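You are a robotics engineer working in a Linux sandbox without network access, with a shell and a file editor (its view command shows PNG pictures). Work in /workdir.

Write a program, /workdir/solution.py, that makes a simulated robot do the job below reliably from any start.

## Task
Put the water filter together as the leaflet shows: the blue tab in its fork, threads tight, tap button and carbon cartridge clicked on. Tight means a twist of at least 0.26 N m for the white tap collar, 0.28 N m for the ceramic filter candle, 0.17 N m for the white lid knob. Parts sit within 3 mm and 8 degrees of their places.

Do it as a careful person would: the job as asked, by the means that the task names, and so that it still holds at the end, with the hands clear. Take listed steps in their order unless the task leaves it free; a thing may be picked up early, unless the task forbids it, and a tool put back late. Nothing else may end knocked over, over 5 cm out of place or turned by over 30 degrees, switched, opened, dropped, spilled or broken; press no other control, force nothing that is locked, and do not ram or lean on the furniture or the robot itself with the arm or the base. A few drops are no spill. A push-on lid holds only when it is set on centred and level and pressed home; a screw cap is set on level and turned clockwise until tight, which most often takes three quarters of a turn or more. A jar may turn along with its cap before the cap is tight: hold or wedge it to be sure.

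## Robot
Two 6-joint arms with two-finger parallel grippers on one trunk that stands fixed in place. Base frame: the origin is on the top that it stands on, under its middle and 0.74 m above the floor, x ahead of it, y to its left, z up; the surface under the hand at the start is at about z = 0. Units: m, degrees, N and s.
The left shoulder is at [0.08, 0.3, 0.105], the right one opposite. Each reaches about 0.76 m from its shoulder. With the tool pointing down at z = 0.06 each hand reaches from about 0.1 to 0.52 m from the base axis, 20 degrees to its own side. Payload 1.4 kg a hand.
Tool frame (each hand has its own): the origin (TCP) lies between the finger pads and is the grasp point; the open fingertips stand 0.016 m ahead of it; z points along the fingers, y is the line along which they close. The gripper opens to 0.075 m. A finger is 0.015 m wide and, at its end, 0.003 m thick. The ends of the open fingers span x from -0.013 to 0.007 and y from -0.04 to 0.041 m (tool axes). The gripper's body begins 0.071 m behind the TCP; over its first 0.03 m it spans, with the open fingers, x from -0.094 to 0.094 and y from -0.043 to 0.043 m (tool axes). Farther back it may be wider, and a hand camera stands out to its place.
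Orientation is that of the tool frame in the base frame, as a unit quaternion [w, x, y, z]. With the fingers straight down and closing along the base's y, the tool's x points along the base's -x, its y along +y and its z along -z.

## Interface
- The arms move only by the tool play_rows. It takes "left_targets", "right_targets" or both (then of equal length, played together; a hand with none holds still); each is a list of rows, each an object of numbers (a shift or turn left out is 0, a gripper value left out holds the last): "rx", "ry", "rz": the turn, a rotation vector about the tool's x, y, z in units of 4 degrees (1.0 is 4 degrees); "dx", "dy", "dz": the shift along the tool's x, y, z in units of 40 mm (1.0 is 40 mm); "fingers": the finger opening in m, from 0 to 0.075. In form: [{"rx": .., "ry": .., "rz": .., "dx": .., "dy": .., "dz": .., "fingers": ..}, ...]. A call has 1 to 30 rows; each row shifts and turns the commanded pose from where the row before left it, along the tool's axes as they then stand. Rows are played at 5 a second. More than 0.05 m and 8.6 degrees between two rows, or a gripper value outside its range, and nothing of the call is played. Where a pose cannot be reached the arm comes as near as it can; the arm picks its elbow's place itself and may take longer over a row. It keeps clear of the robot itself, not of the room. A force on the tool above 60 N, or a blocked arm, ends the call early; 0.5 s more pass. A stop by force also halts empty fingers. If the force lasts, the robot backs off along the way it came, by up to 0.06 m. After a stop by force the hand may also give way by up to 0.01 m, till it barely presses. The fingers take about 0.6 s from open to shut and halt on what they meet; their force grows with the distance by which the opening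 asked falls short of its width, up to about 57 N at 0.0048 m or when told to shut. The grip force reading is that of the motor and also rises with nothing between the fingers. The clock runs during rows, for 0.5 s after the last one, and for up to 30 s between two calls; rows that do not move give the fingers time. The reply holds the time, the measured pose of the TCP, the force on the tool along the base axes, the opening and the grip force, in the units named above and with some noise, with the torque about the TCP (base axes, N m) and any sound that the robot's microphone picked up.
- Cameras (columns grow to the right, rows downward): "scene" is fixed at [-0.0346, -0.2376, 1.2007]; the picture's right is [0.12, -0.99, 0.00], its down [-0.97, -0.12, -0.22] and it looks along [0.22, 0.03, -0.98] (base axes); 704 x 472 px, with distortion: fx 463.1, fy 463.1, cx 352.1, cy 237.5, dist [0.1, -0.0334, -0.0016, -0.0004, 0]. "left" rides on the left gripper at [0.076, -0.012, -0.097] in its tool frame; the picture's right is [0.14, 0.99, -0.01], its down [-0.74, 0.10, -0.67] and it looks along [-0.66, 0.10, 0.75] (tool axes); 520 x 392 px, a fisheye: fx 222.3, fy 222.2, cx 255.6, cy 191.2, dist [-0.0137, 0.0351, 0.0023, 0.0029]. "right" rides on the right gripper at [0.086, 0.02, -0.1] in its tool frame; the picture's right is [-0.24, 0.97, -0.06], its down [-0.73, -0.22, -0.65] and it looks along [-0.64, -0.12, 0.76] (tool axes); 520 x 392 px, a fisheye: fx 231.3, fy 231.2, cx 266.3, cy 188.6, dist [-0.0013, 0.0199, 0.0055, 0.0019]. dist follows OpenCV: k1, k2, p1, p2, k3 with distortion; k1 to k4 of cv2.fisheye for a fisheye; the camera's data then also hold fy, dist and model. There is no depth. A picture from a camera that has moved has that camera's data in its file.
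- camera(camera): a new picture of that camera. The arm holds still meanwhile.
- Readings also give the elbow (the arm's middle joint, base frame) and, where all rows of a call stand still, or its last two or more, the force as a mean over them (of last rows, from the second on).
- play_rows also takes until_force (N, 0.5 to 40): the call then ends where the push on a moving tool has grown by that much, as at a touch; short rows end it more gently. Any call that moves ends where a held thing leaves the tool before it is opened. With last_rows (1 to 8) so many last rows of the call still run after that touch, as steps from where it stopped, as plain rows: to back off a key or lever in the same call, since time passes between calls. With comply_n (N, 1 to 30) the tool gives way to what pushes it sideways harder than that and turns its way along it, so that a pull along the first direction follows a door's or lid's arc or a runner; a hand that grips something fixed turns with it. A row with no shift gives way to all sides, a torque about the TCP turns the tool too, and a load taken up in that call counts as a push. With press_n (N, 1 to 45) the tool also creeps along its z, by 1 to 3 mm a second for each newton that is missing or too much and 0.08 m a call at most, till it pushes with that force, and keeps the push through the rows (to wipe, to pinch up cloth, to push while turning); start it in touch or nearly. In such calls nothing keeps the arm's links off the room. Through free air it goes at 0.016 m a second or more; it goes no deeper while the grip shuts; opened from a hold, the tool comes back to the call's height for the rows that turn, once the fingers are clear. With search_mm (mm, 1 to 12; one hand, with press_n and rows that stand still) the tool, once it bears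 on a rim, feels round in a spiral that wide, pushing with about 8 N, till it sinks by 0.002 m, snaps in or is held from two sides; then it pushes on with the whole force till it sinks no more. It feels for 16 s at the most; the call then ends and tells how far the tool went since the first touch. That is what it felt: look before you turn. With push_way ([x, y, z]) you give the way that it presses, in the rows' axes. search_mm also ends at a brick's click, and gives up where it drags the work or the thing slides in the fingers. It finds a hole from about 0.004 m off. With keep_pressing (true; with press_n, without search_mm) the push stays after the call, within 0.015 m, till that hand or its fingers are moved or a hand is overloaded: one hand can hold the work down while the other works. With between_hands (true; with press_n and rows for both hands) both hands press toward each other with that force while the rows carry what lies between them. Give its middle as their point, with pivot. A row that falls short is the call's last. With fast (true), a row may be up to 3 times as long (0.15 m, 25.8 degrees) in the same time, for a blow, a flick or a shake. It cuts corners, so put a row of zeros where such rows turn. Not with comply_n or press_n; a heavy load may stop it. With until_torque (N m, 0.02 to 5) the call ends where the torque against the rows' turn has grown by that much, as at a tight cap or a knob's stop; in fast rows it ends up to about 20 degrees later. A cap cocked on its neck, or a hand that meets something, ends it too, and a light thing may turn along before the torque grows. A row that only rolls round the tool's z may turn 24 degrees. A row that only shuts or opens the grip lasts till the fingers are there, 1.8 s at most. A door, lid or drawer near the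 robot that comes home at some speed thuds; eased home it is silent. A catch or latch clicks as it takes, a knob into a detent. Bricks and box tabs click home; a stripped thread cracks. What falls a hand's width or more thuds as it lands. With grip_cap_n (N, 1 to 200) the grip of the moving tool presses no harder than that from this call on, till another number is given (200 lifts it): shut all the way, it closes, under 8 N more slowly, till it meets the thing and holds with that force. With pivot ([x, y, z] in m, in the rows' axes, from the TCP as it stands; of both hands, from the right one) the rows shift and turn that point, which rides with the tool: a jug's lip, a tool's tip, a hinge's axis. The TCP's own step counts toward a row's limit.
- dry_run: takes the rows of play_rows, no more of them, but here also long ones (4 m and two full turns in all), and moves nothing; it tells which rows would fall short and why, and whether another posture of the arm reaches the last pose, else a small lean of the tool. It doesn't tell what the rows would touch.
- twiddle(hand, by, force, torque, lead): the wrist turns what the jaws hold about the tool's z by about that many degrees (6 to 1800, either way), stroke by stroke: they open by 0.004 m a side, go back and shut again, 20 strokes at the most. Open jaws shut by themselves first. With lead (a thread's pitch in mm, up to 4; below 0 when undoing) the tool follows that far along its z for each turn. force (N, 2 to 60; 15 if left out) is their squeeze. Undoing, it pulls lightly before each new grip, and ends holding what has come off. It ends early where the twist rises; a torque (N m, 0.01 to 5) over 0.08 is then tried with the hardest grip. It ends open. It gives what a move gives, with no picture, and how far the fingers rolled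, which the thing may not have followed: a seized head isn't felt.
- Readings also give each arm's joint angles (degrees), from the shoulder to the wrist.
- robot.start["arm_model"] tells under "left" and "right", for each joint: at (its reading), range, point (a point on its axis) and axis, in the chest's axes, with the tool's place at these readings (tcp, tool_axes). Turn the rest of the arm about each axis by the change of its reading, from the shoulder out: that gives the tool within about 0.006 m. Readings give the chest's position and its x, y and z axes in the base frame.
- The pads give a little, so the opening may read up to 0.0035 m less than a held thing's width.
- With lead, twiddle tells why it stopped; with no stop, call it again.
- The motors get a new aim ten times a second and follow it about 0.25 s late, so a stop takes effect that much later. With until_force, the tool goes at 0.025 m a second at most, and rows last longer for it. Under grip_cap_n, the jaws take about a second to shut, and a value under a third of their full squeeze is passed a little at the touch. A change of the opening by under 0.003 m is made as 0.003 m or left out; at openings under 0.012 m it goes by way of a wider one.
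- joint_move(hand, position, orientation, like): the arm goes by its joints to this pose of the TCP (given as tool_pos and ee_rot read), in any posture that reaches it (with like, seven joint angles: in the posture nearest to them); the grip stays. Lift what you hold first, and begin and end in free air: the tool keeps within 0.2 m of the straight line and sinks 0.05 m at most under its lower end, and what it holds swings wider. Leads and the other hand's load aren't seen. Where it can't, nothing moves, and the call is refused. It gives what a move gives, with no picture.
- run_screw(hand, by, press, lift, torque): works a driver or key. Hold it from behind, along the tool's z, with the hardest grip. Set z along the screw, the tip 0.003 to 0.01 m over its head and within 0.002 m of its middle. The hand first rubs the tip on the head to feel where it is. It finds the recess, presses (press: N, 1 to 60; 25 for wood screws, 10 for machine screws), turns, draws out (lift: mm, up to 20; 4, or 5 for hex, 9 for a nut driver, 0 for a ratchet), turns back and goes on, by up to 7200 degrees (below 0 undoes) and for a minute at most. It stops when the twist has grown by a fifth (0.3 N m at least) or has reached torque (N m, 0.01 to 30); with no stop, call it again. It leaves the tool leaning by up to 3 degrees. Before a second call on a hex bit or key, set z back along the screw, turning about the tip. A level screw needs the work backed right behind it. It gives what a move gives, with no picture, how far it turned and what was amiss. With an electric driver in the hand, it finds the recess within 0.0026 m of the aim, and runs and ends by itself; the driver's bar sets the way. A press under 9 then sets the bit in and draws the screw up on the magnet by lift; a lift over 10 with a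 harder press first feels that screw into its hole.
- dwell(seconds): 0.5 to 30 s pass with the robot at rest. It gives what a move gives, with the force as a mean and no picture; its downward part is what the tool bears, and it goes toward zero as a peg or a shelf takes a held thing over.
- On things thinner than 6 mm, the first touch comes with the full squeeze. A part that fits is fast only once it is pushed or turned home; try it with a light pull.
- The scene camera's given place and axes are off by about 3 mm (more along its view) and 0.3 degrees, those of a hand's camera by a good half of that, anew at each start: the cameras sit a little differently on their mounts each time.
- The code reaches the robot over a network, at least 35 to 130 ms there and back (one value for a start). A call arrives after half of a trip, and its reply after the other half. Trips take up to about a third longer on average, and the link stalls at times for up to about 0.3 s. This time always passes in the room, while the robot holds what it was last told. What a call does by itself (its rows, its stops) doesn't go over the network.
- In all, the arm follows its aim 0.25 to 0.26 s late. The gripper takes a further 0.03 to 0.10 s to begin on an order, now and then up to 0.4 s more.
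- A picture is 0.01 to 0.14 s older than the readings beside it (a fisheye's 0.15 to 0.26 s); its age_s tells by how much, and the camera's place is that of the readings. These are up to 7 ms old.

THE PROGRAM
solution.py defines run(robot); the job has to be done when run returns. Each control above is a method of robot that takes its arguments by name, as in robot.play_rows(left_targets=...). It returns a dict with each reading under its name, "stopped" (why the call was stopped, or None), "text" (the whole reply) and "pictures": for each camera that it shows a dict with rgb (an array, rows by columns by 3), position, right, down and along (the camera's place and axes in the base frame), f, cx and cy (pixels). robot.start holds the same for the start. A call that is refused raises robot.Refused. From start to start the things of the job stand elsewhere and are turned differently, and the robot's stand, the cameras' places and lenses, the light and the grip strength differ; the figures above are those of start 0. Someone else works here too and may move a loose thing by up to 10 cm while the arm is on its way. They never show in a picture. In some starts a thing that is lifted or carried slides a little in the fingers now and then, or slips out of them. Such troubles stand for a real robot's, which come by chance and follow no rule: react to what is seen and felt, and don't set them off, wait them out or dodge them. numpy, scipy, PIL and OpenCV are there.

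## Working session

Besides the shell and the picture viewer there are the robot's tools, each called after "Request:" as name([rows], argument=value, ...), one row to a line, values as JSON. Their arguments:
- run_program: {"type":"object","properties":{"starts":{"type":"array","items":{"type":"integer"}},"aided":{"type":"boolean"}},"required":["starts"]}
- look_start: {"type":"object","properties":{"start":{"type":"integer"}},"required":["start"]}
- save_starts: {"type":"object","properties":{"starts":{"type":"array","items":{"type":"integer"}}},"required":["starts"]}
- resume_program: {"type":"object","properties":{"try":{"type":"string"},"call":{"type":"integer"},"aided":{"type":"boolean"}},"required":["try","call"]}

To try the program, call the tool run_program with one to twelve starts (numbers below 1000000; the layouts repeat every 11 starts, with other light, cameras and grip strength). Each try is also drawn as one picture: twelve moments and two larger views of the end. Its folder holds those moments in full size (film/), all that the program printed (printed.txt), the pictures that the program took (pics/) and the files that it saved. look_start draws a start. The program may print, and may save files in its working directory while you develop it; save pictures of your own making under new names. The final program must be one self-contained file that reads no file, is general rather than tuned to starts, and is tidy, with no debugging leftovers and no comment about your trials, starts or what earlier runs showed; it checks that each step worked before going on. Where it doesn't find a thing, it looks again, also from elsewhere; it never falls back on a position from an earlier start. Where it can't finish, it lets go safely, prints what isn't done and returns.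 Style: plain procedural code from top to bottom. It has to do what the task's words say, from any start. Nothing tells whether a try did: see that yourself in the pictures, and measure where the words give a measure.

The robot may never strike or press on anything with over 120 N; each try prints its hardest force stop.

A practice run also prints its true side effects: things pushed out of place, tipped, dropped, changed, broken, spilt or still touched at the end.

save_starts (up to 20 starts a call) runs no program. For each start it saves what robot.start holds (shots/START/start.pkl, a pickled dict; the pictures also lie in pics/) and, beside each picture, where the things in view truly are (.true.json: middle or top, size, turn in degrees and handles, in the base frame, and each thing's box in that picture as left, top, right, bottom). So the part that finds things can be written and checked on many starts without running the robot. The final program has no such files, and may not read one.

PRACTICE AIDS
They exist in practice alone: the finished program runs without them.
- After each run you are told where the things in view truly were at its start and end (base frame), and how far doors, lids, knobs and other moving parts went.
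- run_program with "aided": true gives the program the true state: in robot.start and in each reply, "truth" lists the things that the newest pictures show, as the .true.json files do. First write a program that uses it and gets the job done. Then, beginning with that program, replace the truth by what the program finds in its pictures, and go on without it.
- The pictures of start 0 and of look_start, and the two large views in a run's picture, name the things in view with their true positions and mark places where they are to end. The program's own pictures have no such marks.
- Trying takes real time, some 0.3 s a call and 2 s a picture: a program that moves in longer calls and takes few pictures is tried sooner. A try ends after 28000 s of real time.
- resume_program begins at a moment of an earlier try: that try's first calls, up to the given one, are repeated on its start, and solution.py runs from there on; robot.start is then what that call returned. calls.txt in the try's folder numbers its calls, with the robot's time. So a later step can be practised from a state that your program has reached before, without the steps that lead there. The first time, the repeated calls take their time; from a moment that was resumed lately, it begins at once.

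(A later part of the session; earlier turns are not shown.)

```bash
cd /workdir && cat src/k_build.py
```

```text
# ---------------------------------------------------------------- building the filter

# the twist that is tight, the push while tightening, and the degrees after which the thread must have run out
TWISTS = {"collar": (0.26, 9, 1200), "candle": (0.28, 24, 1200), "knob": (0.17, 18, 1900)}
WIDE, CLICKING = ("deck", "tank", "lid"), ("button", "carbon")
CLICKS = (20, 28, 35, 42, 47.5)
# the opening of the fingers that push a part home, and the forces
PUSHES = {"button": (6, CLICKS), "carbon": (6, CLICKS), "seal": (22.6, (8, 11, 15, 20, 26)), "spindle": (0, (6,)),
          "mineral": (6, (10, 18, 28, 40)), "washer": (18, (7, 12)), "sleeve": (40, (6, 9))}


def seated(arm, seat):
    """The tool's pose with its load in the seat."""
    return cell.base.pose @ seat @ inv(arm.load.hold)


def load_offset(arm, seat, joints=None):
    """How the load stands off the seat: a shift and a turn in the seat's axes."""
    return offset_of(inv(cell.base.pose @ seat) @ true_tool(arm, joints) @ arm.load.hold)


def off_seat(view, seat):
    """How the load stands off the seat in this view."""
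    if not check_hold(view):
        raise Trouble(f"the {view.arm.load.kind} does not show in the fingers")
    return load_offset(view.arm, seat)


def align(arm, seat, height):
    """Brings the load to this height above the seat, by eye. A small part in a leaning hand slides ahead
    when it lands, so it is brought in a little short."""
    bottom = (true_tool(arm) @ arm.load.hold)[:3, 3]
    giving = true_tool(arm, arm.joints - strain(arm, arm.joints, bottom, -5 * UP)) @ arm.load.hold
    slide = (inv(cell.base.pose @ seat)[:3, :3] @ (giving[:3, 3] - bottom))[:2]
    seat = seat @ shift(*-0.3 * slide * max(1 - 6 / norm(slide), 0) * (arm.load.kind in TWISTS))
    for count, gain in enumerate((1, 1, 0.6, 0.5)):
        off = off_seat(see_base(arm), seat)
        if norm(off[3:5]) > 6 and merits(arm, seated(arm, seat)[None], (height, height + 9), arm.opening, obstacles()) == -np.inf:
            raise Trouble(f"the {arm.load.kind} has slid too far in the fingers")
        if count and norm(off[:2]) < 0.7 and norm(off[3:]) < 1 and (arm.load.kind != "deck" or abs(off[5]) < 0.3):
            break
        hop(arm, shift(z=height + 3 * (count == 0)) @ seated(arm, seat @ shift(*off[:2] * (1 - gain))))


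def goes_in(offs):
    """For offsets from a seat (x, y, turn): the chances that the part's rim, and that the deck's tab, go in."""
    return expit(5 - 4.5 * norm(offs[..., :2])), expit(5 - 4.5 * np.abs(offs[..., 1] + 1.7 * offs[..., 2]))


def felt_side(arm, seat, free_force, free_torque):
    """Toward which side a wide load is off, by where it bears on the rim: a vector in the seat's axes."""
    lever = (true_tool(arm) - true_tool(arm) @ arm.load.hold)[:3, 3]
    force = arm.force - free_force
    bears = np.cross(UP, 1000 * (arm.torque - free_torque) + np.cross(lever, force)) / max(force[2], 2)
    side = (inv(cell.base.pose @ seat)[:3, :3] @ bears)[:2] / max(norm(bears), 60)
    return side * (-1 if arm.load.kind == "tank" else 1)


def peck(arm, seat):
    """Sets the load down again and again, each time where it is likeliest to go in, till it does."""
    kind, spec = arm.load.kind, PARTS[arm.load.kind]
    counts, leeway = np.array([1, 1, kind == "deck"]), 4 if kind in TWISTS or kind in CLICKING else 7
    rng = np.random.default_rng(len(arm.shunned))
    errors = rng.standard_t(4, (2000, 3)) * (1.0, 1.0, 0.5) * counts  # that the eye may make
    belief = np.ones(len(errors))
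    for _ in range(16):
        before, free = arm.joints, (arm.force, arm.torque)
        if lower(arm, seated(arm, seat)) < 0.75 * spec.caught * cell.size and norm(load_offset(arm, seat)[:2]) < 0.7 * leeway:
            return
        side, view = felt_side(arm, seat, *free) * (kind in WIDE), snap(arm)
        locate(view, cell.base)
        off = off_seat(view, seat)
        if off[2] < spec.caught and norm(off[:2]) < leeway:
            return
        if off[2] < min(spec.caught, spec.rim - spec.seat - 7):
            raise Trouble(f"the {kind} slid past its place")
        place, rests = cell.base.pose @ seat, off[[0, 1, 5]] * counts
        landed = load_offset(arm, seat, before)[[0, 1, 5]] * counts
        offs = np.linspace(landed, rests, 7)[1:, None] + errors
        rim, tab = goes_in(offs)
        belief *= 1.15 - (rim * tab ** counts[2]).max(0)
        belief *= np.exp(2 * ((1 - rim[-1]) * (offs[-1, :, :2] @ side) / norm(offs[-1, :, :2]) + counts[2] * rim[-1] * side[0]))
        aims = -rng.choice(errors, 300, p=belief / belief.sum())
        rim, tab = goes_in(aims[:, None] + errors)
        x, y, turn = aims[((rim * tab ** counts[2]) @ belief).argmax()] - (0.7 * landed + 0.3 * rests)
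        hop(arm, place @ shift(x, y, 7) @ spin("z", turn) @ inv(place) @ true_tool(arm))
    arm.shunned.append((arm.joints, 20, 10))
    raise Trouble(f"the {kind} does not go into its place")


def put_in(arm, seat):
    """Lowers the load into its place, as far as it goes with a light push."""
    spec = PARTS[arm.load.kind]
    height = (spec.rim - spec.seat) * cell.size + 4
    travel(arm, shift(z=height + 9) @ seated(arm, seat))
    if arm.load.kind == "tank":  # it passes the candles with room to spare, and the deck shows only from lower down
        check_hold(snap(arm))
        settle(arm, shift(z=height + 9) @ seated(arm, seat), 2)
        height = 10
        if press(arm, 4, 30) < 65:
            raise Lost("the tank does not pass the candles")
    align(arm, seat, height)
    if arm.load.kind != "seal":
        return peck(arm, seat)
    lower(arm, seated(arm, seat), 2)  # it is squashed in the fingers, so it is laid on top of the neck and let spring back
    play(arm, [row(fingers=opening) for opening in np.arange(arm.opening, 31 * cell.size, 3.1)[1:] for _ in range(2)])


def fingertips(seat):
    """A function that gives the tool's pose with its fingertips at a height above the seat."""
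    return lambda turn, tilt, height=0: (cell.base.pose @ seat @ spin("z", turn) @ shift(z=height) @ grow(1 / cell.size)
                                         @ spin("y", -tilt) @ DOWN @ shift(-5.5, 0, -16))


def start_seal(seat):
    """Works the seal onto the top of the tap's neck. The tap's body is as wide as the seal, so fingers that shut
    on it bring the seal to the middle. Then they press it level with the neck's top."""
    tips, wide = fingertips(seat), PARTS["seal"].width * cell.size + 8
    arm, tilt, turn, stroke = best_hand(tips, (8, 14, 20, 28), (-6, 15, 36), wide, True)
    turns = turn - np.linspace(0, min(stroke, 100), 3)
    park(other(arm))
    travel(arm, tips(turn, tilt, 36), wide)
    if askew(seat_fit(see_base(arm), "seal", seat)):
        return
    for turn in turns:
        move(arm, tips(turn, tilt, -6) @ shift(3), 8)
        play(arm, [row(fingers=0)] * 3 + [row(fingers=wide)] * 2, grip_cap_n=5)
    for turn in turns[::-2]:
        rise(arm, tips(turn, tilt, 34)[2, 3] - true_tool(arm)[2, 3])
        move(arm, tips(turn, tilt, 34))
        set_fingers(arm, 19 * cell.size, 3, grip_cap_n=200)
        if askew(seat_fit(see_base(arm), "seal", seat)):
            break
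        hop(arm, tips(turn, tilt, 28))
        lower(arm, tips(turn, tilt, 16), 4)
    rise(arm, 20)


def push_home(kind, seat):
    """Pushes the part down with the fingertips, harder and harder; one that clicks on, till it clicks. Gives the arm."""
    opening, forces = PUSHES[kind]
    tips, start = fingertips(seat @ shift(z=SHAPES[kind][0]["high"][2])), PARTS[kind].caught + 4
    arm, tilt, turn, _ = best_hand(tips, (8, 14, 20, 28, 36, 44), (0, start + 12), opening + 3, False)
    park(other(arm))
    travel(arm, tips(turn, tilt, start + 12))
    if askew(seat_fit(see_base(arm), kind, seat)):
        return arm
    set_fingers(arm, opening * cell.size, 3, grip_cap_n=200)
    settle(arm, tips(turn, tilt, start), 0.4)
    inward = -apply(cell.base.pose, seat[:3, 3] * (1, 1, 0)) + cell.base.pose[:3, 3]
    if lower(arm, tips(turn, tilt), 5) > 8 and kind == "seal":  # a fingertip rests on the neck
        play(arm, [row(fingers=arm.opening + 3.1)] * 12, press_n=4, push_way=push_way(arm))
        lower(arm, tips(turn, tilt), 5)
    for force in forces:
        bear(arm, apply(true_tool(arm), (5.5, 0, 16)), force, [0] * 5, inward / 650 - UP)
        if clicked() or kind not in CLICKING and true_tool(arm)[2, 3] < tips(turn, tilt, 1)[2, 3]:
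            break
    rise(arm, HOVER)
    set_fingers(arm, 45, 2)
    return arm


def clicked():
    return "snap" in cell.heard or "click" in cell.heard


def twist(arm, kind, seat, degrees, firmly=False):
    """Turns the part in the fingers clockwise, by this much at most. Tells whether it is tight now.
    For the last bit, or all the way if firmly, the hand bears down hard, so that nothing turns along."""
    tight, hard_push, _ = TWISTS[kind]
    start, push = true_tool(arm), hard_push if firmly else 7
    centre = np.r_[apply(cell.base.pose, seat[:3, 3])[:2], apply(start, (0, 0, 8))[2]]
    bear(arm, centre, push, [0])
    if not bear(arm, centre, push, np.linspace(0, -degrees, int(degrees / 7.5) + 2)[1:], until_torque=0.55 * tight):
        return False
    for count in range(20):
        felt = (arm.torque + np.cross(true_tool(arm)[:3, 3] - centre, arm.force) / 1000)[2]
        wanting = 1.4 * tight + 0.05 - felt
        if count and wanting < 0:
            return True
        if -offset_of(true_tool(arm) @ inv(start))[5] > degrees - 4 or count > 3 and felt < 0.6 * tight:
            break
        bear(arm, centre, hard_push, [-np.clip(1 + 10 * wanting, 1.5, 3.5) * (count > 0)] * 3)
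    return False


def wall_grasp(arm, around):
    """The arm's best pinch on the base's wall, well clear of the shape around: its turn, tilt and way; or None."""
    options = [(tilt, way) for tilt in PARTS["base's wall"].tilts for way in (0, 180)]
    tools = np.array([grasp_of("base's wall", cell.base.pose, TURNS, tilt, way) for tilt, way in options])
    merit = merits(arm, tools, (0, HOVER), 30, obstacles() + around)
    merit += 0.05 * norm(tools[..., :3, 3] - apply(cell.base.pose, (0, TAP_Y, 0)))
    i, j = np.unravel_index(merit.argmax(), merit.shape)
    return (TURNS[j], *options[i]) if merit.max() > 12 else None


def hold_base(arm, around):
    """The arm holds the base by its wall, so that it cannot swing round its tap."""
    if not (pinch := wall_grasp(arm, around)):
        return park(arm)
    if not arm.calibrated:
        calibrate(arm)
    travel(arm, shift(z=HOVER) @ grasp_of("base's wall", cell.base.pose, *pinch), 30)
    see_base(arm)
    move(arm, shift(z=HOVER * 0.8) @ grasp_of("base's wall", cell.base.pose, *pinch))
    settle(arm, grasp_of("base's wall", cell.base.pose, *pinch), 1)
    grip(arm, "base's wall")


def screw(kind, seat):
    """Screws the part down, stroke by stroke, till it is tight. Gives the arm."""
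    name = "candle's top" if kind == "candle" else kind
    width = PARTS[name].width * cell.size

    def grasp(turn, tilt, height=3):
        return grasp_of(name, cell.base.pose @ seat @ shift(z=height), turn, tilt)

    arm, tilt, turn, stroke = best_hand(grasp, PARTS[name].tilts, (0, 20), width + 14, True)
    if kind == "collar":
        postures = joints_for(arm, grasp(turn - np.linspace(0, stroke, 4), tilt, 15))
        hold_base(other(arm), sum((arm_shape(arm, joints) for joints in postures), []))
    else:
        park(other(arm))
    travel(arm, grasp(turn, tilt, 30), width + 14)
    before, height = cell.base.pose, 5
    for done in np.arange(0, TWISTS[kind][2] + 900, stroke):
        loosen(BASE, (1, 1, 1))
        off = seat_fit(see_base(arm), kind, seat)
        height = height if off is None else np.clip(off[2] - 2, 3, 12)
        dragged = -offset_of(inv(before) @ cell.base.pose)[5]
        if dragged > 40:
            break
        rows = rows_through(arm, joints_for(arm, line(true_tool(arm), grasp(turn, tilt, height), 8.0)))
        play(arm, rows + [row(), row(fingers=width - 8)], grip_cap_n=200)
        if not width - 5 < arm.opening < width + 4:
            raise Trouble(f"the fingers missed the {kind}")
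        if twist(arm, kind, seat, stroke, dragged > 8 or done > TWISTS[kind][2]):
            for hand in (arm, other(arm)) if kind == "collar" else (arm,):
                let_go(hand)
            return arm
        rows, arm.strain = easing(arm) + [row(fingers=width + 14)], 0.0
        back = offset_of(grasp(turn, tilt) @ inv(true_tool(arm)))[5]
        turns = np.linspace(turn - back, turn, int(abs(back) / 14) + 2)[1:]
        play(arm, rows + rows_through(arm, joints_for(arm, grasp(turns, tilt, height + 1)), pace=1.8), fast=True)
    rise(arm, HOVER)
    raise Trouble(f"the {kind} does not get tight")


def present(view, kind, found, screen):
    """Whether a fit on the filter is borne out: by its colour, or because the edges that the part would hide don't show."""
    if PARTS[kind].flat:
        return coloured(view, kind, found.pose, screen)
    edges = visible_edges(view, cell.built, cell.base.pose, screen)
    behind = hidden(placed(SHAPES[kind], found.pose), apply(cell.base.pose, edges[0]), view.pose[:3, 3])
    return found.score > agreement(view, [each[behind] for each in edges], cell.base.pose) + 0.08


def seat_fit(view, kind, seat):
    """How far the part sits off its seat, as a shift and a turn; None if it shows neither there nor stuck above it."""
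    screen, best, most = screen_for(view, cell.base) + placed(cell.built, cell.base.pose), None, LEAST
    spread = np.array([1.0, 1.0, 3, 1.5, 1.5, 3 if kind == "deck" else 0.01] if kind in WIDE else [0.7, 0.7, 4, 3, 3, 0.01])
    guesses = [shift(z=height) for height in np.arange(0, PARTS[kind].caught + 3, 9)]
    guesses += [spin("z", turn) @ shift(4.5, 0, 13) @ spin("y", 48) @ spin("z", -turn) for turn in TURNS[::4] if kind == "seal"]
    for number, guess in enumerate(guesses):
        found = fit(view, SHAPES[kind], cell.base.pose @ seat @ guess, spread * (2, 2, 1, 3, 3, 1) ** np.sign(number), screen)
        off, merit = offset_of(inv(cell.base.pose @ seat) @ found.pose), found.score - 0.08 * (number > 0)
        if merit > most and off[2] > -6 and present(view, kind, found, screen):
            best, most = off, merit
    return best


def seat_check(arm, kind, seat):
    loosen(BASE, (1.5, 1.5, 1))
    view = snap(arm)
    locate(view, cell.base)
    return seat_fit(view, kind, seat)


def askew(off):
    return off is not None and norm(off[3:5]) > 28


def sits(off):
    return off is not None and abs(off[2]) < 2.4 and norm(off[3:5]) < 7


def inspect(kind, seat, arm=None):
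    """Looks how the part sits: from where this arm is, and unless it sits well, from two other sides."""
    tips = fingertips(seat @ shift(z=SHAPES[kind][0]["high"][2] + PARTS[kind].caught + 14))
    show_on_filter(kind, seat)
    offs = [seat_check(arm, kind, seat)] if arm else []
    if not any(map(sits, offs)):
        with suppress(Trouble):
            arm, tilt, turn, stroke = best_hand(tips, (20, 32, 44, 56, 68), (0,), 45, True)
            park(other(arm))
            for turn in (turn, turn - stroke):
                travel(arm, tips(turn, tilt), 45)
                offs.append(seat_check(arm, kind, seat))
    offs = [off for off in offs if off is not None]
    return np.median(offs, 0) if offs else None


def show_on_filter(kind=None, seat=None):
    """Gives the filter the shape of what is built, and of a part that rests on it still loose."""
    loose = placed(SHAPES[kind], seat @ shift(z=0 if cell.loose.fast else 3)) if kind else []
    cell.base.shape, cell.base.cover = cell.built + loose, loose * (kind in WIDE)
    cell.base.face = cell.built[cell.covered:] + loose * (kind in TWISTS)


def add_to_filter(kind, seat, off):
    """From now on the part belongs to the filter's shape. What comes on a wide part goes by where that part lies."""
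    if kind in WIDE:
        play_in_seat = shift(*off[:2]) @ spin("z", off[5])
        cell.base.pose, cell.built = cell.base.pose @ play_in_seat, placed(cell.built, inv(play_in_seat))
    cell.covered = len(cell.built) if kind in ("deck", "lid") else cell.covered
    cell.built = cell.built + placed(SHAPES[kind], seat)
    cell.fitted, cell.loose = cell.fitted + [kind], None
    show_on_filter()


def place(kind, seat):
    """Brings a part to its seat and lets go of it, after a first stroke if it is one to screw on. Gives the arm."""
    plan = fetch(kind, cell.base.pose @ seat)
    arm, cell.heard = plan.arm, ""
    loosen(BASE, (0.4, 0.4, 0.15))
    put_in(arm, seat @ spin("z", plan.put * (kind != "deck")))
    cell.things.remove(arm.load)
    cell.loose, arm.load = arm.load, None
    cell.loose.fast = twist(arm, kind, seat, plan.stroke) if kind in TWISTS else kind in CLICKING and clicked()
    show_on_filter(kind, seat)
    let_go(arm)
    return arm


def take_off(seat, off):
    """Takes a part that sits badly off the filter again."""
    thing = cell.loose
    thing.pose, thing.fast = cell.base.pose @ seat @ nudge([*off[:3], *off[3:] * 42 / max(norm(off[3:]), 42)]), False
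    show_on_filter()
    plan = planner(thing, thing.pose, cell.base.pose @ seat, True)(thing.pose)
    if plan and thing.kind not in TWISTS:
        park(other(plan.arm))
        travel(plan.arm, shift(z=HOVER) @ grasp_of(thing.kind, thing.pose, plan.pick, plan.tilt, plan.way), open_width(thing.kind))
        take(thing, plan)
        cell.things.append(thing)
        cell.loose = None


def fasten(kind, seat, arm):
    """Screws or clicks the part on, or pushes it down if it sticks, and checks that it sits in its place."""
    thing, clicks = cell.loose, kind in CLICKING
    for count in range(3):
        if kind in TWISTS and not thing.fast:
            arm, thing.fast = screw(kind, seat), True
        elif kind in PUSHES and not thing.fast and (count or clicks or kind == "seal"):
            if kind == "seal":
                start_seal(seat)
            arm, thing.fast = push_home(kind, seat), clicks and clicked()
        off = inspect(kind, seat, arm)
        if thing.fast and (off is None or off[2] < 4) or sits(off) and (not clicks or count == 2):
            return add_to_filter(kind, seat, off)
        if off is None:
            raise Lost(f"the {kind} does not show in its place")
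        if kind not in PUSHES or askew(off):
            break
    take_off(seat, off)
    raise Trouble(f"the {kind} did not sit well")
```

```bash
cd /workdir && cat src/i_plan.py src/f_motion.py
```

```text
# ---------------------------------------------------------------- choosing an arm and a grasp

def part(seat, rim, caught, height, depth, width, tilts, squeeze, aside=0.0):
    """seat: its height in the filter; rim: the height that it has to clear on its way down; caught: it has gone
    in when it is this near its seat. The fingers pinch it at this height, depth beyond the tool's point, where it
    has this width, with this squeeze, so far aside of its axis; tilts: the hand's least, best and greatest tilt."""
    return SimpleNamespace(seat=seat, rim=rim, caught=caught, height=height, depth=depth, width=width, squeeze=squeeze,
                           tilts=np.arange(tilts[0], tilts[2] + 1.0, 4), tilt=tilts[1], aside=aside, flat=height < 5)


PARTS = {
    "seal": part(71.5, 88.7, 17, 4.3, 13, 29.8, (4, 20, 40), 8),
    "spindle": part(53.2, 88.7, 28, 52, 10.5, 9.6, (0, 20, 52), 25),
    "collar": part(77.8, 113.4, 16.3, 11, 10, 31.6, (0, 20, 40), 40),
    "button": part(104, 113.4, 7, 8, 10, 26.8, (0, 20, 40), 40),
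    "mineral": part(46.5, 54.7, 6.4, 24, 9, 54.6, (-8, 10, 32), 40),
    "carbon": part(76.6, 85.8, 11.5, 18, 7, 53.6, (-8, 10, 32), 40),
    "deck": part(112.9, 127.5, 2.5, 33, 6, 16.8, (12, 30, 60), 57),
    "washer": part(132.2, 152, 11, 4.3, 13, 33.6, (8, 25, 44), 7),
    "candle": part(138, 154.2, 13, 55, 4, 37.4, (58, 64, 86), 40),
    "candle's top": part(138, 231, 0, 90, 8, 28.4, (20, 45, 68), 57),
    "sleeve": part(131.3, 231, 70, 55, 6, 45.8, (32, 45, 68), 8),
    "base's wall": part(0, 119.6, 0, 110, 7, 1.8, (8, 40, 76), 30, 82.9),
    "tank": part(125.2, 231, 2.7, 107, 7, 2.1, (36, 55, 72), 57, 82.3),
    "lid": part(234.7, 241.6, 2.7, 29, 10, 23, (24, 40, 60), 57),
    "knob": part(269.8, 281.2, 11, 21, 8, 34.6, (28, 45, 60), 40),
}
TURNS = np.arange(-180.0, 180.0, 10.0)
ROLLS = np.array([0.0, -12, 12, -24, 24])  # the turns of a grasp round a part that lies
HOVER = 36.0  # the hand looks at a thing from this far above its grasp


def grasp_of(kind, pose, turn, tilt, way=0):
    """The tool pose for this grasp; a stack of them for an array of turns.
    way: how the hand is turned against a part that does not stand; 180 takes the other side of a wall."""
    spec = PARTS[kind]
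    height = spec.height + np.clip(tilt - 48, 0, 7) * (kind in ("deck", "lid"))  # keeps the camera off the table
    pinch = pose @ shift(z=height) @ spin("z", turn) @ spin("x", 0 if spec.aside else way)
    pinch = pinch @ shift(y=-spec.aside if way else spec.aside) @ grow(1 / size_of(pose))
    toward_corner = -2 if kind == "spindle" else 0.35 * spec.depth * np.clip(tilt / (45 if spec.flat else 15), -1, 1)
    hand = pinch @ spin("y", -tilt) @ DOWN @ shift(-toward_corner, 0, -spec.depth)
    hand[..., :3, 3] -= lies(pose) * np.abs(turn)[..., None] * (16 - spec.depth) / 38 * hand[..., :3, 2]
    return hand


def open_width(kind, way=0):
    return min(PARTS[kind].width * cell.size + (30 if way % 180 else 16), 75.0)


def merits(arm, tools, lifts, opening, around, place=None):
    """How good each tool pose is, reached from so far above; -inf where it does not do.
    From up there, the hand's camera should see the place."""
    joints = np.array([joints_for(arm, shift(z=lift) @ tools) for lift in lifts])
    margin = joint_margin(joints).min(0)
    able, gap = margin > 2, np.full(margin.shape, ROOM)
    for level in joints:
        if able.any():
            gap[able] = np.minimum(gap[able], clearance(arm, level[able], opening, around))
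            able &= gap > 1.5
    merit = np.minimum(gap, 12) + 0.6 * np.minimum(margin, 14) - 0.025 * norm(joints[0, ..., 4:] - (90, 0))
    for posture, within, cost in arm.shunned:
        merit -= np.where(np.abs(joints[0] - posture).max(-1) < within, cost, 0)
    if place is not None and able.any():
        cameras = (tools[able] @ arm.mount)[:, :3, 3] + lifts[-1] * UP
        merit[able] -= 8 * sum(hidden(around, cameras, place + corner, 999) for corner in circle(10, 8, 3))
    return np.where(able, merit, -np.inf)


def stroke_merits(merit):
    """For each turn (last axis), how good the clockwise stroke that begins there is, and how far it can go."""
    following = np.minimum.accumulate([np.roll(merit, k, -1) for k in range(13)])
    worth = np.moveaxis(np.minimum(following, 3 * following - 26), 0, -1)[..., 3:] + 1.2 * np.arange(3, 13) - 12
    return worth.max(-1), 10.0 * (worth.argmax(-1) + 3)


def grasps(thing, pose, lifts, tilts, ways, turns):
    """The merits of the grasps of the thing at this pose, by arm, way, tilt and turn."""
    around, place, found = obstacles(thing), place_of(thing.kind, pose), []
    place = place if place[2] < cell.errors[TABLE] + 30 and thing.kind in LEANS else None
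    for way in ways:
        tools, opening = np.array([grasp_of(thing.kind, pose, turns, tilt, way) for tilt in tilts]), open_width(thing.kind, way)
        found.append([merits(arm, tools, lifts, opening, around, place) - 5 * bool(way % 180) for arm in cell.arms])
    return np.swapaxes(found, 0, 1) - 0.03 * turns ** 2 * lies(pose)


def choices(kind, pose, seated=False):
    """The tilts, ways and turns with which a part may be picked up; fewer if it is to be seated with that grasp."""
    spec, stands = PARTS[kind], lean(pose) < 45
    if stands:
        return spec.tilts if seated else np.r_[-40.0:48:4, 48:65:2], (0, 180) if spec.aside else (0,), TURNS
    if seated:
        return np.arange(max(spec.tilts[0], 46), 87, 4), (0,), ROLLS
    if lies(pose):
        return np.r_[40.0:58:3, 58:125:6, 128:141:3], (0, 180, 24, -24, 156, 204), ROLLS
    return np.r_[-44.0:-24:3, 10, 25:47:3], (180,), TURNS


def pick_lifts(kind, pose):
    """The heights above its grasp at which the hand has to be clear; the fingertips may touch what the part rests on."""
    return 6 * (place_of(kind, pose)[2] > cell.errors[TABLE] + 6), HOVER


def planner(thing, pick, put, seated):
    """A function that gives the best plan to carry the thing with one grasp from the pose pick to the pose put.
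    With seated, put is the thing's seat and the function takes another pose like pick; else one like put."""
    spec, (tilts, ways, pick_turns) = PARTS[thing.kind], choices(thing.kind, pick, seated)
    put_turns, ways = (ROLLS[:1], ways) if lies(put) else (TURNS, ways[:2])
    top = (spec.rim - spec.seat) * cell.size + 14
    lifts = (top, top + 10) if thing.kind == "seal" else (3, top / 2, top)  # the seal is let go on top of the neck
    at_known = (grasps(thing, put, lifts, tilts, ways, put_turns) if seated
                else grasps(thing, pick, pick_lifts(thing.kind, pick), tilts, ways, pick_turns))
    at_known, strokes = stroke_merits(at_known) if seated and thing.kind in TWISTS else (at_known, None)
    able = at_known > -np.inf
    some = np.ix_((0, 1), able.any((0, 2, 3)), able.any((0, 1, 3)))
    ways, tilts, at_known = np.array(ways)[some[1].ravel()], tilts[some[2].ravel()], at_known[some]

    def plan(pose):
        at_pose = grasps(thing, pose, pick_lifts(thing.kind, pose), tilts, ways, pick_turns if seated else put_turns)
        picks, puts = (at_pose, at_known) if seated else (at_known, at_pose)
        picks, puts = picks[..., :, None], puts[..., None, :]
        merit = np.minimum(picks, puts) + 0.2 * picks + 0.5 * puts - 0.12 * np.abs(tilts - spec.tilt)[:, None, None].clip(0, 40)
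        if thing.kind == "deck":
            merit = np.where(np.eye(len(TURNS), dtype=bool), merit, -np.inf)
        arm, way, tilt, i, j = np.unravel_index(merit.argmax(), merit.shape)
        if merit.max() > -np.inf:
            return SimpleNamespace(arm=cell.arms[arm], way=ways[way], tilt=tilts[tilt], pick=pick_turns[i], put=put_turns[j],
                                   stroke=strokes is not None and strokes[some][arm, way, tilt, j], merit=merit.max())

    return plan if able.any() else lambda pose: None


def free_places(thing, angle=None, away_from=()):
    """Poses on the bare table where the thing could be set down, leaning by the angle or as it does now:
    between the arms, or away from these things."""
    if angle is None:
        angle = min(LEANS.get(thing.kind, (0,)), key=lambda angle: abs(angle - lean(thing.pose)))
    radius, _, height = thing.shape[0]["high"]
    radius = (np.hypot(radius, height / 2) if angle % 180 else 100 if thing.kind == "deck" else radius) * cell.size
    bare = cv2.distanceTransform(np.uint8(cell.bare), cv2.DIST_L2, 5)[::10, ::10] * PITCH
    places = MAP[::10, ::10] + cell.errors[TABLE] * UP
    others = [it for it in cell.things if it is not thing]
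    gaps = [norm(places[..., :2] - footprint(it)[0]) - footprint(it)[1] - 30 * (lies(it.pose) or it is cell.base) for it in others]
    room = np.min([bare] + gaps + [distances(STAND, places + 20 * UP, 200.0)], 0) - radius
    reach = np.max([norm(places - arm.foot[:3, 3]) for arm in cell.arms], 0)
    reach = -np.min([norm(places - it.pose[:3, 3]) for it in away_from], 0).clip(0, 400) if away_from else reach
    able = (room > 14) & (places[..., 0] > 120) & (distances(cell.table_top, places) < -radius / 2)
    merit = np.where(able, np.minimum(room, 60) - 0.3 * reach, -np.inf)
    while merit.max() > -np.inf:
        place = places[np.unravel_index(merit.argmax(), merit.shape)]
        merit[norm(places - place) < 55] = -np.inf
        for turn in range(0, 360, 45) if angle % 180 or thing.kind == "deck" else (0,):
            yield resting(thing.kind, place, turn, angle)


def stopovers(thing, goal, angle):
    """Ways to the goal by a place where the thing is set down, leaning by the angle or as it does now:
    each its merit, the thing, the first plan and that place. For a part on its head, the first plan is enough."""
    best = -np.inf
    for count, pose in enumerate(free_places(thing, angle)):
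        if not count:
            from_here, to_goal = planner(thing, thing.pose, pose, False), planner(thing, pose, goal, True)
        first = from_here(pose)
        second = first and (to_goal(pose) or lean(thing.pose) > 135 and SimpleNamespace(merit=0))
        if second:
            merit = 0.6 * min(first.merit, second.merit) + 0.2 * (first.merit + second.merit) - 8
            best = max(best, merit)
            yield merit, thing, first, pose
        if count > 200 or best + count / 6 > 20:
            break


def clearing(thing):
    """The move of a neighbour that is in the way of the hand: that neighbour, the plan and its new place; or None."""
    def ease():
        return max(grasps(thing, thing.pose, pick_lifts(thing.kind, thing.pose), *choices(thing.kind, thing.pose)).max(), 0)

    hindered, others = ease(), [it for it in cell.things if it is not thing and it is not cell.base and not it.stopovers]
    for neighbour in sorted(others, key=lambda it: norm(footprint(it)[0] - footprint(thing)[0]) - footprint(it)[1])[:4]:
        cell.things.remove(neighbour)
        helps = ease() > hindered + 4
        cell.things.append(neighbour)
        from_here = helps and planner(neighbour, neighbour.pose, neighbour.pose, False)
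        for pose in free_places(neighbour, None, (thing, cell.base)) if helps else ():
            if (plan := from_here(pose)) and plan.merit > 20:
                return neighbour, plan, pose


def next_carry(kind, goal):
    """The best next move to get a part of this kind to the goal: a thing, and the plan and the stopover if there are any.
    Parts that are hard to get at are fetched out first, while the filter is still low."""
    ways = []
    for thing in [thing for thing in cell.things if thing.kind == kind]:
        if lies(thing.pose) and PARTS[kind].flat:
            continue
        plan = lean(thing.pose) < 135 and planner(thing, thing.pose, goal, True)(thing.pose)
        options = [(plan.merit, thing, plan, None)] if plan else []
        if thing.stopovers < 4 and not (plan and plan.merit > 15):
            stand_up = lies(thing.pose) and kind not in ("spindle", "candle")
            options += stopovers(thing, goal, 104) if lean(thing.pose) > 135 else stopovers(thing, goal, 0) if stand_up else []
            options += [] if options and lean(thing.pose) > 135 else stopovers(thing, goal, None)
        if all(way[2].merit < 8 for way in options) and (way := clearing(thing)):
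            return way
        ways += sorted(options, key=lambda way: way[0])[-1:]
    if not ways:
        return thing, None, None
    return max(ways, key=lambda way: way[0] + 100 * (way[3] is not None and way[2].merit < 18))[1:]


def best_drag(thing):
    """The best way to drag a small part into the open with shut fingers on its top: the arm, the tool's pose
    against the part's place, and the shift; or None."""
    around, points, place = obstacles(thing), apply(thing.pose, skin(thing.shape)), place_of(thing.kind, thing.pose)
    hands = np.concatenate([tool_at((points[:, 2].max() - place[2] - 3) * UP, TURNS[::2], tilt) @ spin("z", roll) @ shift(-4, 0, -16)
                            for tilt in (5, 20, 35, 50, 65) for roll in (0, -45, 45, -90, 90)])

    def room(way):
        across = 0.5 * abs(way @ thing.pose[:3, 2]) * PARTS[thing.kind].flat  # a ring on its edge is tipped over
        nearer = -0.1 * max(norm(place + way - arm.foot[:3, 3]) for arm in cell.arms)
        return sum(distances(around, points + share * way).min() for share in (0.15, 0.3, 0.5, 1)) + across + nearer

    found = []
    for way in sorted(circle(55, 0, 24), key=room)[-9:]:
        for arm in cell.arms:
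            merit = np.min([merits(arm, shift(*place + share * way) @ hands, (2, 20), 0, around) for share in (0, 0.5, 1)], 0)
            merit += 0.15 * room(way) - 8 * hands[:, 2, 2]
            found.append((merit.max(), arm, hands[merit.argmax()], way))
    merit, *best = max(found, key=lambda each: each[0])
    return best if merit > -np.inf and thing.shape[0]["high"][0] < 60 else None


def best_hand(tools, tilts, lifts, opening, strokes):
    """The best arm, tilt and turn for work at the tool poses tools(turn, tilt), and how far it can turn from there."""
    found, around = [], obstacles(cell.base) + placed(cell.built, cell.base.pose)
    for arm in cell.arms:
        near = norm(true_tool(arm)[:3, 3] - tools(0, tilts[0])[:3, 3]) < 120
        merit = merits(arm, np.array([tools(TURNS, tilt) for tilt in tilts]), lifts, opening, around)
        merit, stroke = stroke_merits(merit) if strokes else (merit, np.zeros(merit.shape))
        merit += 5 * near - 0.1 * np.abs(np.array(tilts) - 20)[:, None]
        i, j = np.unravel_index(merit.argmax(), merit.shape)
        found.append((merit[i, j], arm, tilts[i], TURNS[j], stroke[i, j]))
    best = max(found, key=lambda each: each[0])
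    if best[0] == -np.inf:
        raise Trouble("no hand gets there")
    return best[1:]


def seat_of(kind, stud=0):
    """Where a part belongs, in the base's axes."""
    if kind in ("seal", "spindle", "collar", "button"):
        return shift(0, TAP_Y, PARTS[kind].seat)
    if kind in ("washer", "candle", "sleeve"):
        return shift(*cell.studs[stud], PARTS[kind].seat)
    return shift(z=PARTS[kind].seat)


# ---------------------------------------------------------------- keeping clear and moving

ROW_UNITS = {"dx": 40, "dy": 40, "dz": 40, "rx": 4, "ry": 4, "rz": 4}
ROOM = 22.0  # more clearance than this counts no further
ALOFT = np.array([0.0, 10, 50, 70, 90, 0])  # joint angles with the hand high above everything
UPPER_ARM, FOREARM = [box((-35, 35), (-40, 40), (-30, 300), 0)], [box((-35, 275), (-40, 40), (-30, 100), 0)]
WRIST_LINK = [box((-40, 35), (-35, 35), (-110, 0), 0), box((35, 100), (-29, 29), (-103, -45), 0)]
ARM_BALLS = [np.array([(x, 0, 60, 36) for x in (90, 130, 170, 210, 245)]),
             np.array([(0, 0, -40, 36), (40, 0, -74, 35), (72, 0, -74, 37)])]
STAND = [post(0, 0, 54, 50, -10), dict(box((-24, 24), (-24, 24), (0, 700)), clear=True)] + [
    dict(body, guarded=True) for y in (300, -300)
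    for body in (post(64, y, 61, 112, -10), post(60, y, 46, 160), box((22, 102), (y - 106, y + 106), (-10, 57)))]


def arm_shape(arm, joints=None):
    joints = arm.joints if joints is None else joints
    parts = [placed(shape, pose) for shape, pose in zip((UPPER_ARM, FOREARM, WRIST_LINK), links(arm, joints))]
    camera = box(*(arm.mount[:3, 3, None] + ((-65, 25), (-18, 18), (-25, 12))), 0)
    load = placed(arm.load.shape, arm.load.hold) if arm.load else []
    return sum(parts, placed(gripper_shape(arm.opening) + [camera] + load, true_tool(arm, joints)))


def other(arm):
    return cell.arms[arm.side > 0]


def standing():
    return [thing for thing in cell.things if not any(thing is arm.load for arm in cell.arms)]


def lose(thing):
    """Strikes off a part that has fallen, or is not as it seemed. Gives its kind."""
    for arm in cell.arms:
        arm.load = None if arm.load is thing else arm.load
    cell.things = [it for it in cell.things if it is not thing]
    cell.toppled |= {thing.kind} & set(LEANS)
    return thing.kind


def obstacles(without=None):
    """Everything on the table as one shape."""
    return sum((placed(thing.shape, thing.pose) for thing in standing() if thing is not without), STAND + cell.clutter)


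def clearance(arm, joints, opening, around, carried=None):
    """For each set of joint angles, how near the arm and the points it carries come to the shape around."""
    tools = true_tool(arm, joints)
    groups = [(tools, gripper_balls(opening, arm.mount[:3, 3])), *zip(links(arm, joints)[1:3], ARM_BALLS)]
    if carried is not None:
        groups.append((tools, np.c_[carried, np.zeros(len(carried))]))
    points = np.concatenate([apply(poses, balls[:, :3]) for poses, balls in groups], 1)
    radii = np.concatenate([balls[:, 3] for _, balls in groups])
    over_table = points[..., 2] - cell.errors[TABLE] + 10 * (radii == 0)
    return np.minimum((np.minimum(distances(around, points), over_table) - radii).min(1), ROOM)


def skin(shape):
    """Points that outline a shape for keeping it clear of others."""
    spacing = max(8.0, shape[0]["high"][0] / 5)
    points = np.concatenate([outline(shape, eye, spacing / 1e4)[0] for eye in circle(1e4, 1e3, 8)[:4]])
    return points[np.unique(np.round(points / spacing * 1.2), axis=0, return_index=True)[1]]


def row(offset=(0.0,), fingers=None):
    """The row for this shift and turn; with fingers, also for that opening."""
    values = {key: float(value / unit) for key, unit, value in zip(ROW_UNITS, ROW_UNITS.values(), offset)}
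    return values if fingers is None else dict(values, fingers=float(np.clip(fingers, 0, 75)) / 1000)


def play(arm, rows, **options):
    """Plays the rows. Tells whether a force or torque ended them early."""
    arm.strain = 0.0
    for first in range(0, len(rows), 30):
        try:
            note(cell.robot.play_rows(**{arm.name + "_targets": rows[first:first + 30]}, **options))
        except cell.robot.Refused as refusal:
            raise Trouble(f"a move was refused ({refusal})")
        cell.last_seen = true_tool(arm)[:3, 3] * (1, 1, 0.5) if arm.load else cell.last_seen
        if arm.load and "left the tool" in str(cell.reply["stopped"]):
            raise Lost(f"the {lose(arm.load)} slipped out of the fingers")
        if cell.reply["stopped"]:
            return True
    return False


def rows_through(arm, joints, brisk=False, pace=1.0):
    """Rows from the tool's reading through the poses of these joint readings; brisk ones skip some."""
    if joint_margin(joints).min() < -1:
        raise Trouble(f"the {arm.name} arm does not reach there")

    def length(a, b):
        step = offset_of(inv(a) @ b)
        return max(norm(step[:3]) / 47, norm(step[3:]) / 8.3) / pace

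    poses, here, rows = links(arm, joints)[3], links(arm, arm.joints + arm.strain)[3], []
    for i, pose in enumerate(poses):
        if brisk and i + 1 < len(poses) and length(here, poses[i + 1]) < 1:
            continue
        step, count = offset_of(inv(here) @ pose), int(length(here, pose)) + 1
        for k in range(count):
            rows.append(row(offset_of(inv(nudge(step * k / count)) @ nudge(step * (k + 1) / count))))
        here = pose
    return rows


def line(start, goal, stride):
    """Poses on the straight way to goal, at most stride apart."""
    step = offset_of(inv(start) @ goal)
    count = int(max(norm(step[:3]) / stride, norm(step[3:]) / min(stride / 2, 6))) + 1
    return np.array([start @ nudge(step * k / count) for k in range(1, count + 1)])


def move(arm, goal, stride=15.0, rest=1, **options):
    """Moves the tool straight to goal, then rests for so many rows."""
    rows = rows_through(arm, joints_for(arm, line(true_tool(arm), goal, stride)))
    return play(arm, rows + [row()] * rest, **options)


def settle(arm, goal, within=0.5):
    """Moves to goal and corrects what the soft joints fell short by."""
    for count in range(3):
        error = offset_of(inv(true_tool(arm)) @ goal)
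        if norm(error[:3]) < within and norm(error[3:]) < 1:
            return
        if count and norm(error[:3]) > 11 or move(arm, goal):
            raise Trouble(f"the {arm.name} arm is held up")


def leaning(arm, tool):
    """The joint readings for this tool pose, with the hand leaning outward as far as the wrist's range demands."""
    frame = shift(*tool[:3, 3]) @ spin("z", bearing((tool - arm.foot)[:3, 3]))
    joints = joints_for(arm, frame @ spin("y", -np.arange(30.0)) @ inv(frame) @ tool)
    return joints[(joints[:, 3] < HIGH[3]).argmax()]


def rise(arm, height):
    """Straight up by this height, or as far as the arm gets. A hand that has pressed needs a second go."""
    goal = shift(z=height) @ true_tool(arm)
    for _ in range(2):
        joints = np.array([leaning(arm, tool) for tool in line(true_tool(arm), goal, 15.0)])
        joints = joints[np.cumprod(joint_margin(joints) > -0.5) > 0]
        if len(joints) and goal[2, 3] - true_tool(arm)[2, 3] > min(5, height / 2):
            play(arm, rows_through(arm, joints))


def hop(arm, goal):
    """Goes to a near goal from above. All joints come in the same way each time, so their friction and play repeat."""
    up, over, down = joints_for(arm, np.array([shift(z=9) @ true_tool(arm), shift(z=9) @ goal, goal]))
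    swung = np.r_[np.clip([up, over + (0.8, 0, 0, 0, 2, 1.5), over], LOW, HIGH), [down]]
    play(arm, rows_through(arm, swung[[0, 1, 1, 2, 3, 3]]))


def easing(arm):
    """Rows that end a push."""
    return rows_through(arm, np.array([arm.joints] * 3)) if np.any(arm.strain) else []


def set_fingers(arm, opening, rows=4, **options):
    play(arm, easing(arm) + [row(fingers=opening)] * rows, **options)


def way_to(arm, goal, opening):
    """Joint readings along a free way to the goal's. Branches grow upward from both ends till two can be joined.
    The way comes in two halves; the second is for fingers with this opening."""
    around = obstacles() + arm_shape(other(arm))
    carried = apply(arm.load.hold, skin(arm.load.shape) - 12 * UP * (arm.load.kind in WIDE)) if arm.load else None
    ends = np.array([arm.joints, goal])
    openings, end_points = (arm.opening, opening), true_tool(arm, ends)[:, :3, 3]
    end_gaps = np.concatenate([clearance(arm, ends[[k]], openings[k], around, carried) for k in (0, 1)])

    def leg(a, b, stride=4):
        return np.linspace(a, b, int(np.abs(b - a) @ (1, 1, 0.7, 0.5, 0.4, 0.3) / stride) + 2)[1:]

    def spare(a, b):
        joints = leg(a, b)
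        away = norm(true_tool(arm, joints)[:, None, :3, 3] - end_points)
        wanted, half = np.minimum((end_gaps - 2 + 0.15 * away).min(1), ROOM - 2), away.argmin(1)
        return min((clearance(arm, joints[half == k], openings[k], around, carried) - wanted[half == k]).min() for k in set(half))

    rng, trees, tried = np.random.default_rng(0), [[[end]] for end in ends], set()
    for count in range(16):
        for tree in trees if count else ():
            for step in min(0.1 + 0.3 * count, 1.3) * rng.normal((0, -22, -8, 0, 0, 0), (8, 14, 18, 18, 8, 20), (6, 6)):
                stem = tree[rng.integers(len(tree)) * (count > 3)]
                point = np.clip(stem[-1] + step + (count > 3) * (ALOFT - stem[-1]) * (0, 0.6, 0.4, 0.4, 0.4, 0), LOW + 3, HIGH - 3)
                tree += [stem + [point]] if spare(stem[-1], point) > 0 else []
        joined = {(i, j): a + b[::-1] for i, a in enumerate(trees[0]) for j, b in enumerate(trees[1]) if (i, j) not in tried}
        detours = {pair: norm(np.diff(corners, axis=0)).sum() * rng.uniform(1, 1 + 0.3 * count * (count > 3)) for pair, corners in joined.items()}
        for i, j in sorted(joined, key=detours.get)[:14]:
            tried.add((i, j))
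            if spare(trees[0][i][-1], trees[1][j][-1]) > 0:
                way = np.concatenate([leg(a, b, 1) for a, b in zip(joined[i, j], joined[i, j][1:])] + [[goal]])
                return np.split(way, [max(norm(true_tool(arm, way)[:, None, :3, 3] - end_points).argmin(1).argmax(), 1)])
    raise Trouble(f"no free way for the {arm.name} arm")


def travel(arm, goal, opening=None):
    """Takes the tool through free air to the goal pose; an empty hand takes on this opening half way."""
    joints = joints_for(arm, goal)
    if joint_margin(joints) < 0:
        raise Trouble(f"the {arm.name} arm does not reach there")
    halves = way_to(arm, joints, arm.opening if opening is None else opening)
    rows = rows_through(arm, np.concatenate(halves), brisk=True)
    if opening is not None:
        rows.insert(len(rows_through(arm, halves[0], brisk=True)) - 1, row(fingers=opening))
    if play(arm, rows + [row()] * 2) or norm(true_tool(arm)[:3, 3] - goal[:3, 3]) > 30:
        raise Trouble(f"the {arm.name} arm was stopped on its way")


def barred(arm, goal):
    """Asks the robot whether its own body bars the straight way to the goal, and bears that in mind."""
    joints = joints_for(arm, line(true_tool(arm), goal, 15.0))
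    answer = cell.robot.dry_run(**{arm.name + "_targets": rows_through(arm, joints)})["text"]
    short = max(map(float, re.findall(r"short by ([0-9.]+) m", answer)), default=0.0) > 0.0
    arm.shunned += [(joints[-1], 7, np.inf)] * short
    return short


def tool_at(point, heading, tilt):
    """The tool pose at a point, with level jaws; the fingers lean from straight down toward the heading."""
    return shift(*point) @ spin("z", heading) @ spin("y", -tilt) @ DOWN


def park(arm, heading=55):
    """Takes the arm high and so far to its own side."""
    goal = arm.foot @ spin("z", heading * arm.side) @ tool_at((290, 0, 260), 0, 40)
    if norm(true_tool(arm)[:3, 3] - goal[:3, 3]) > 30:
        travel(arm, goal)
```

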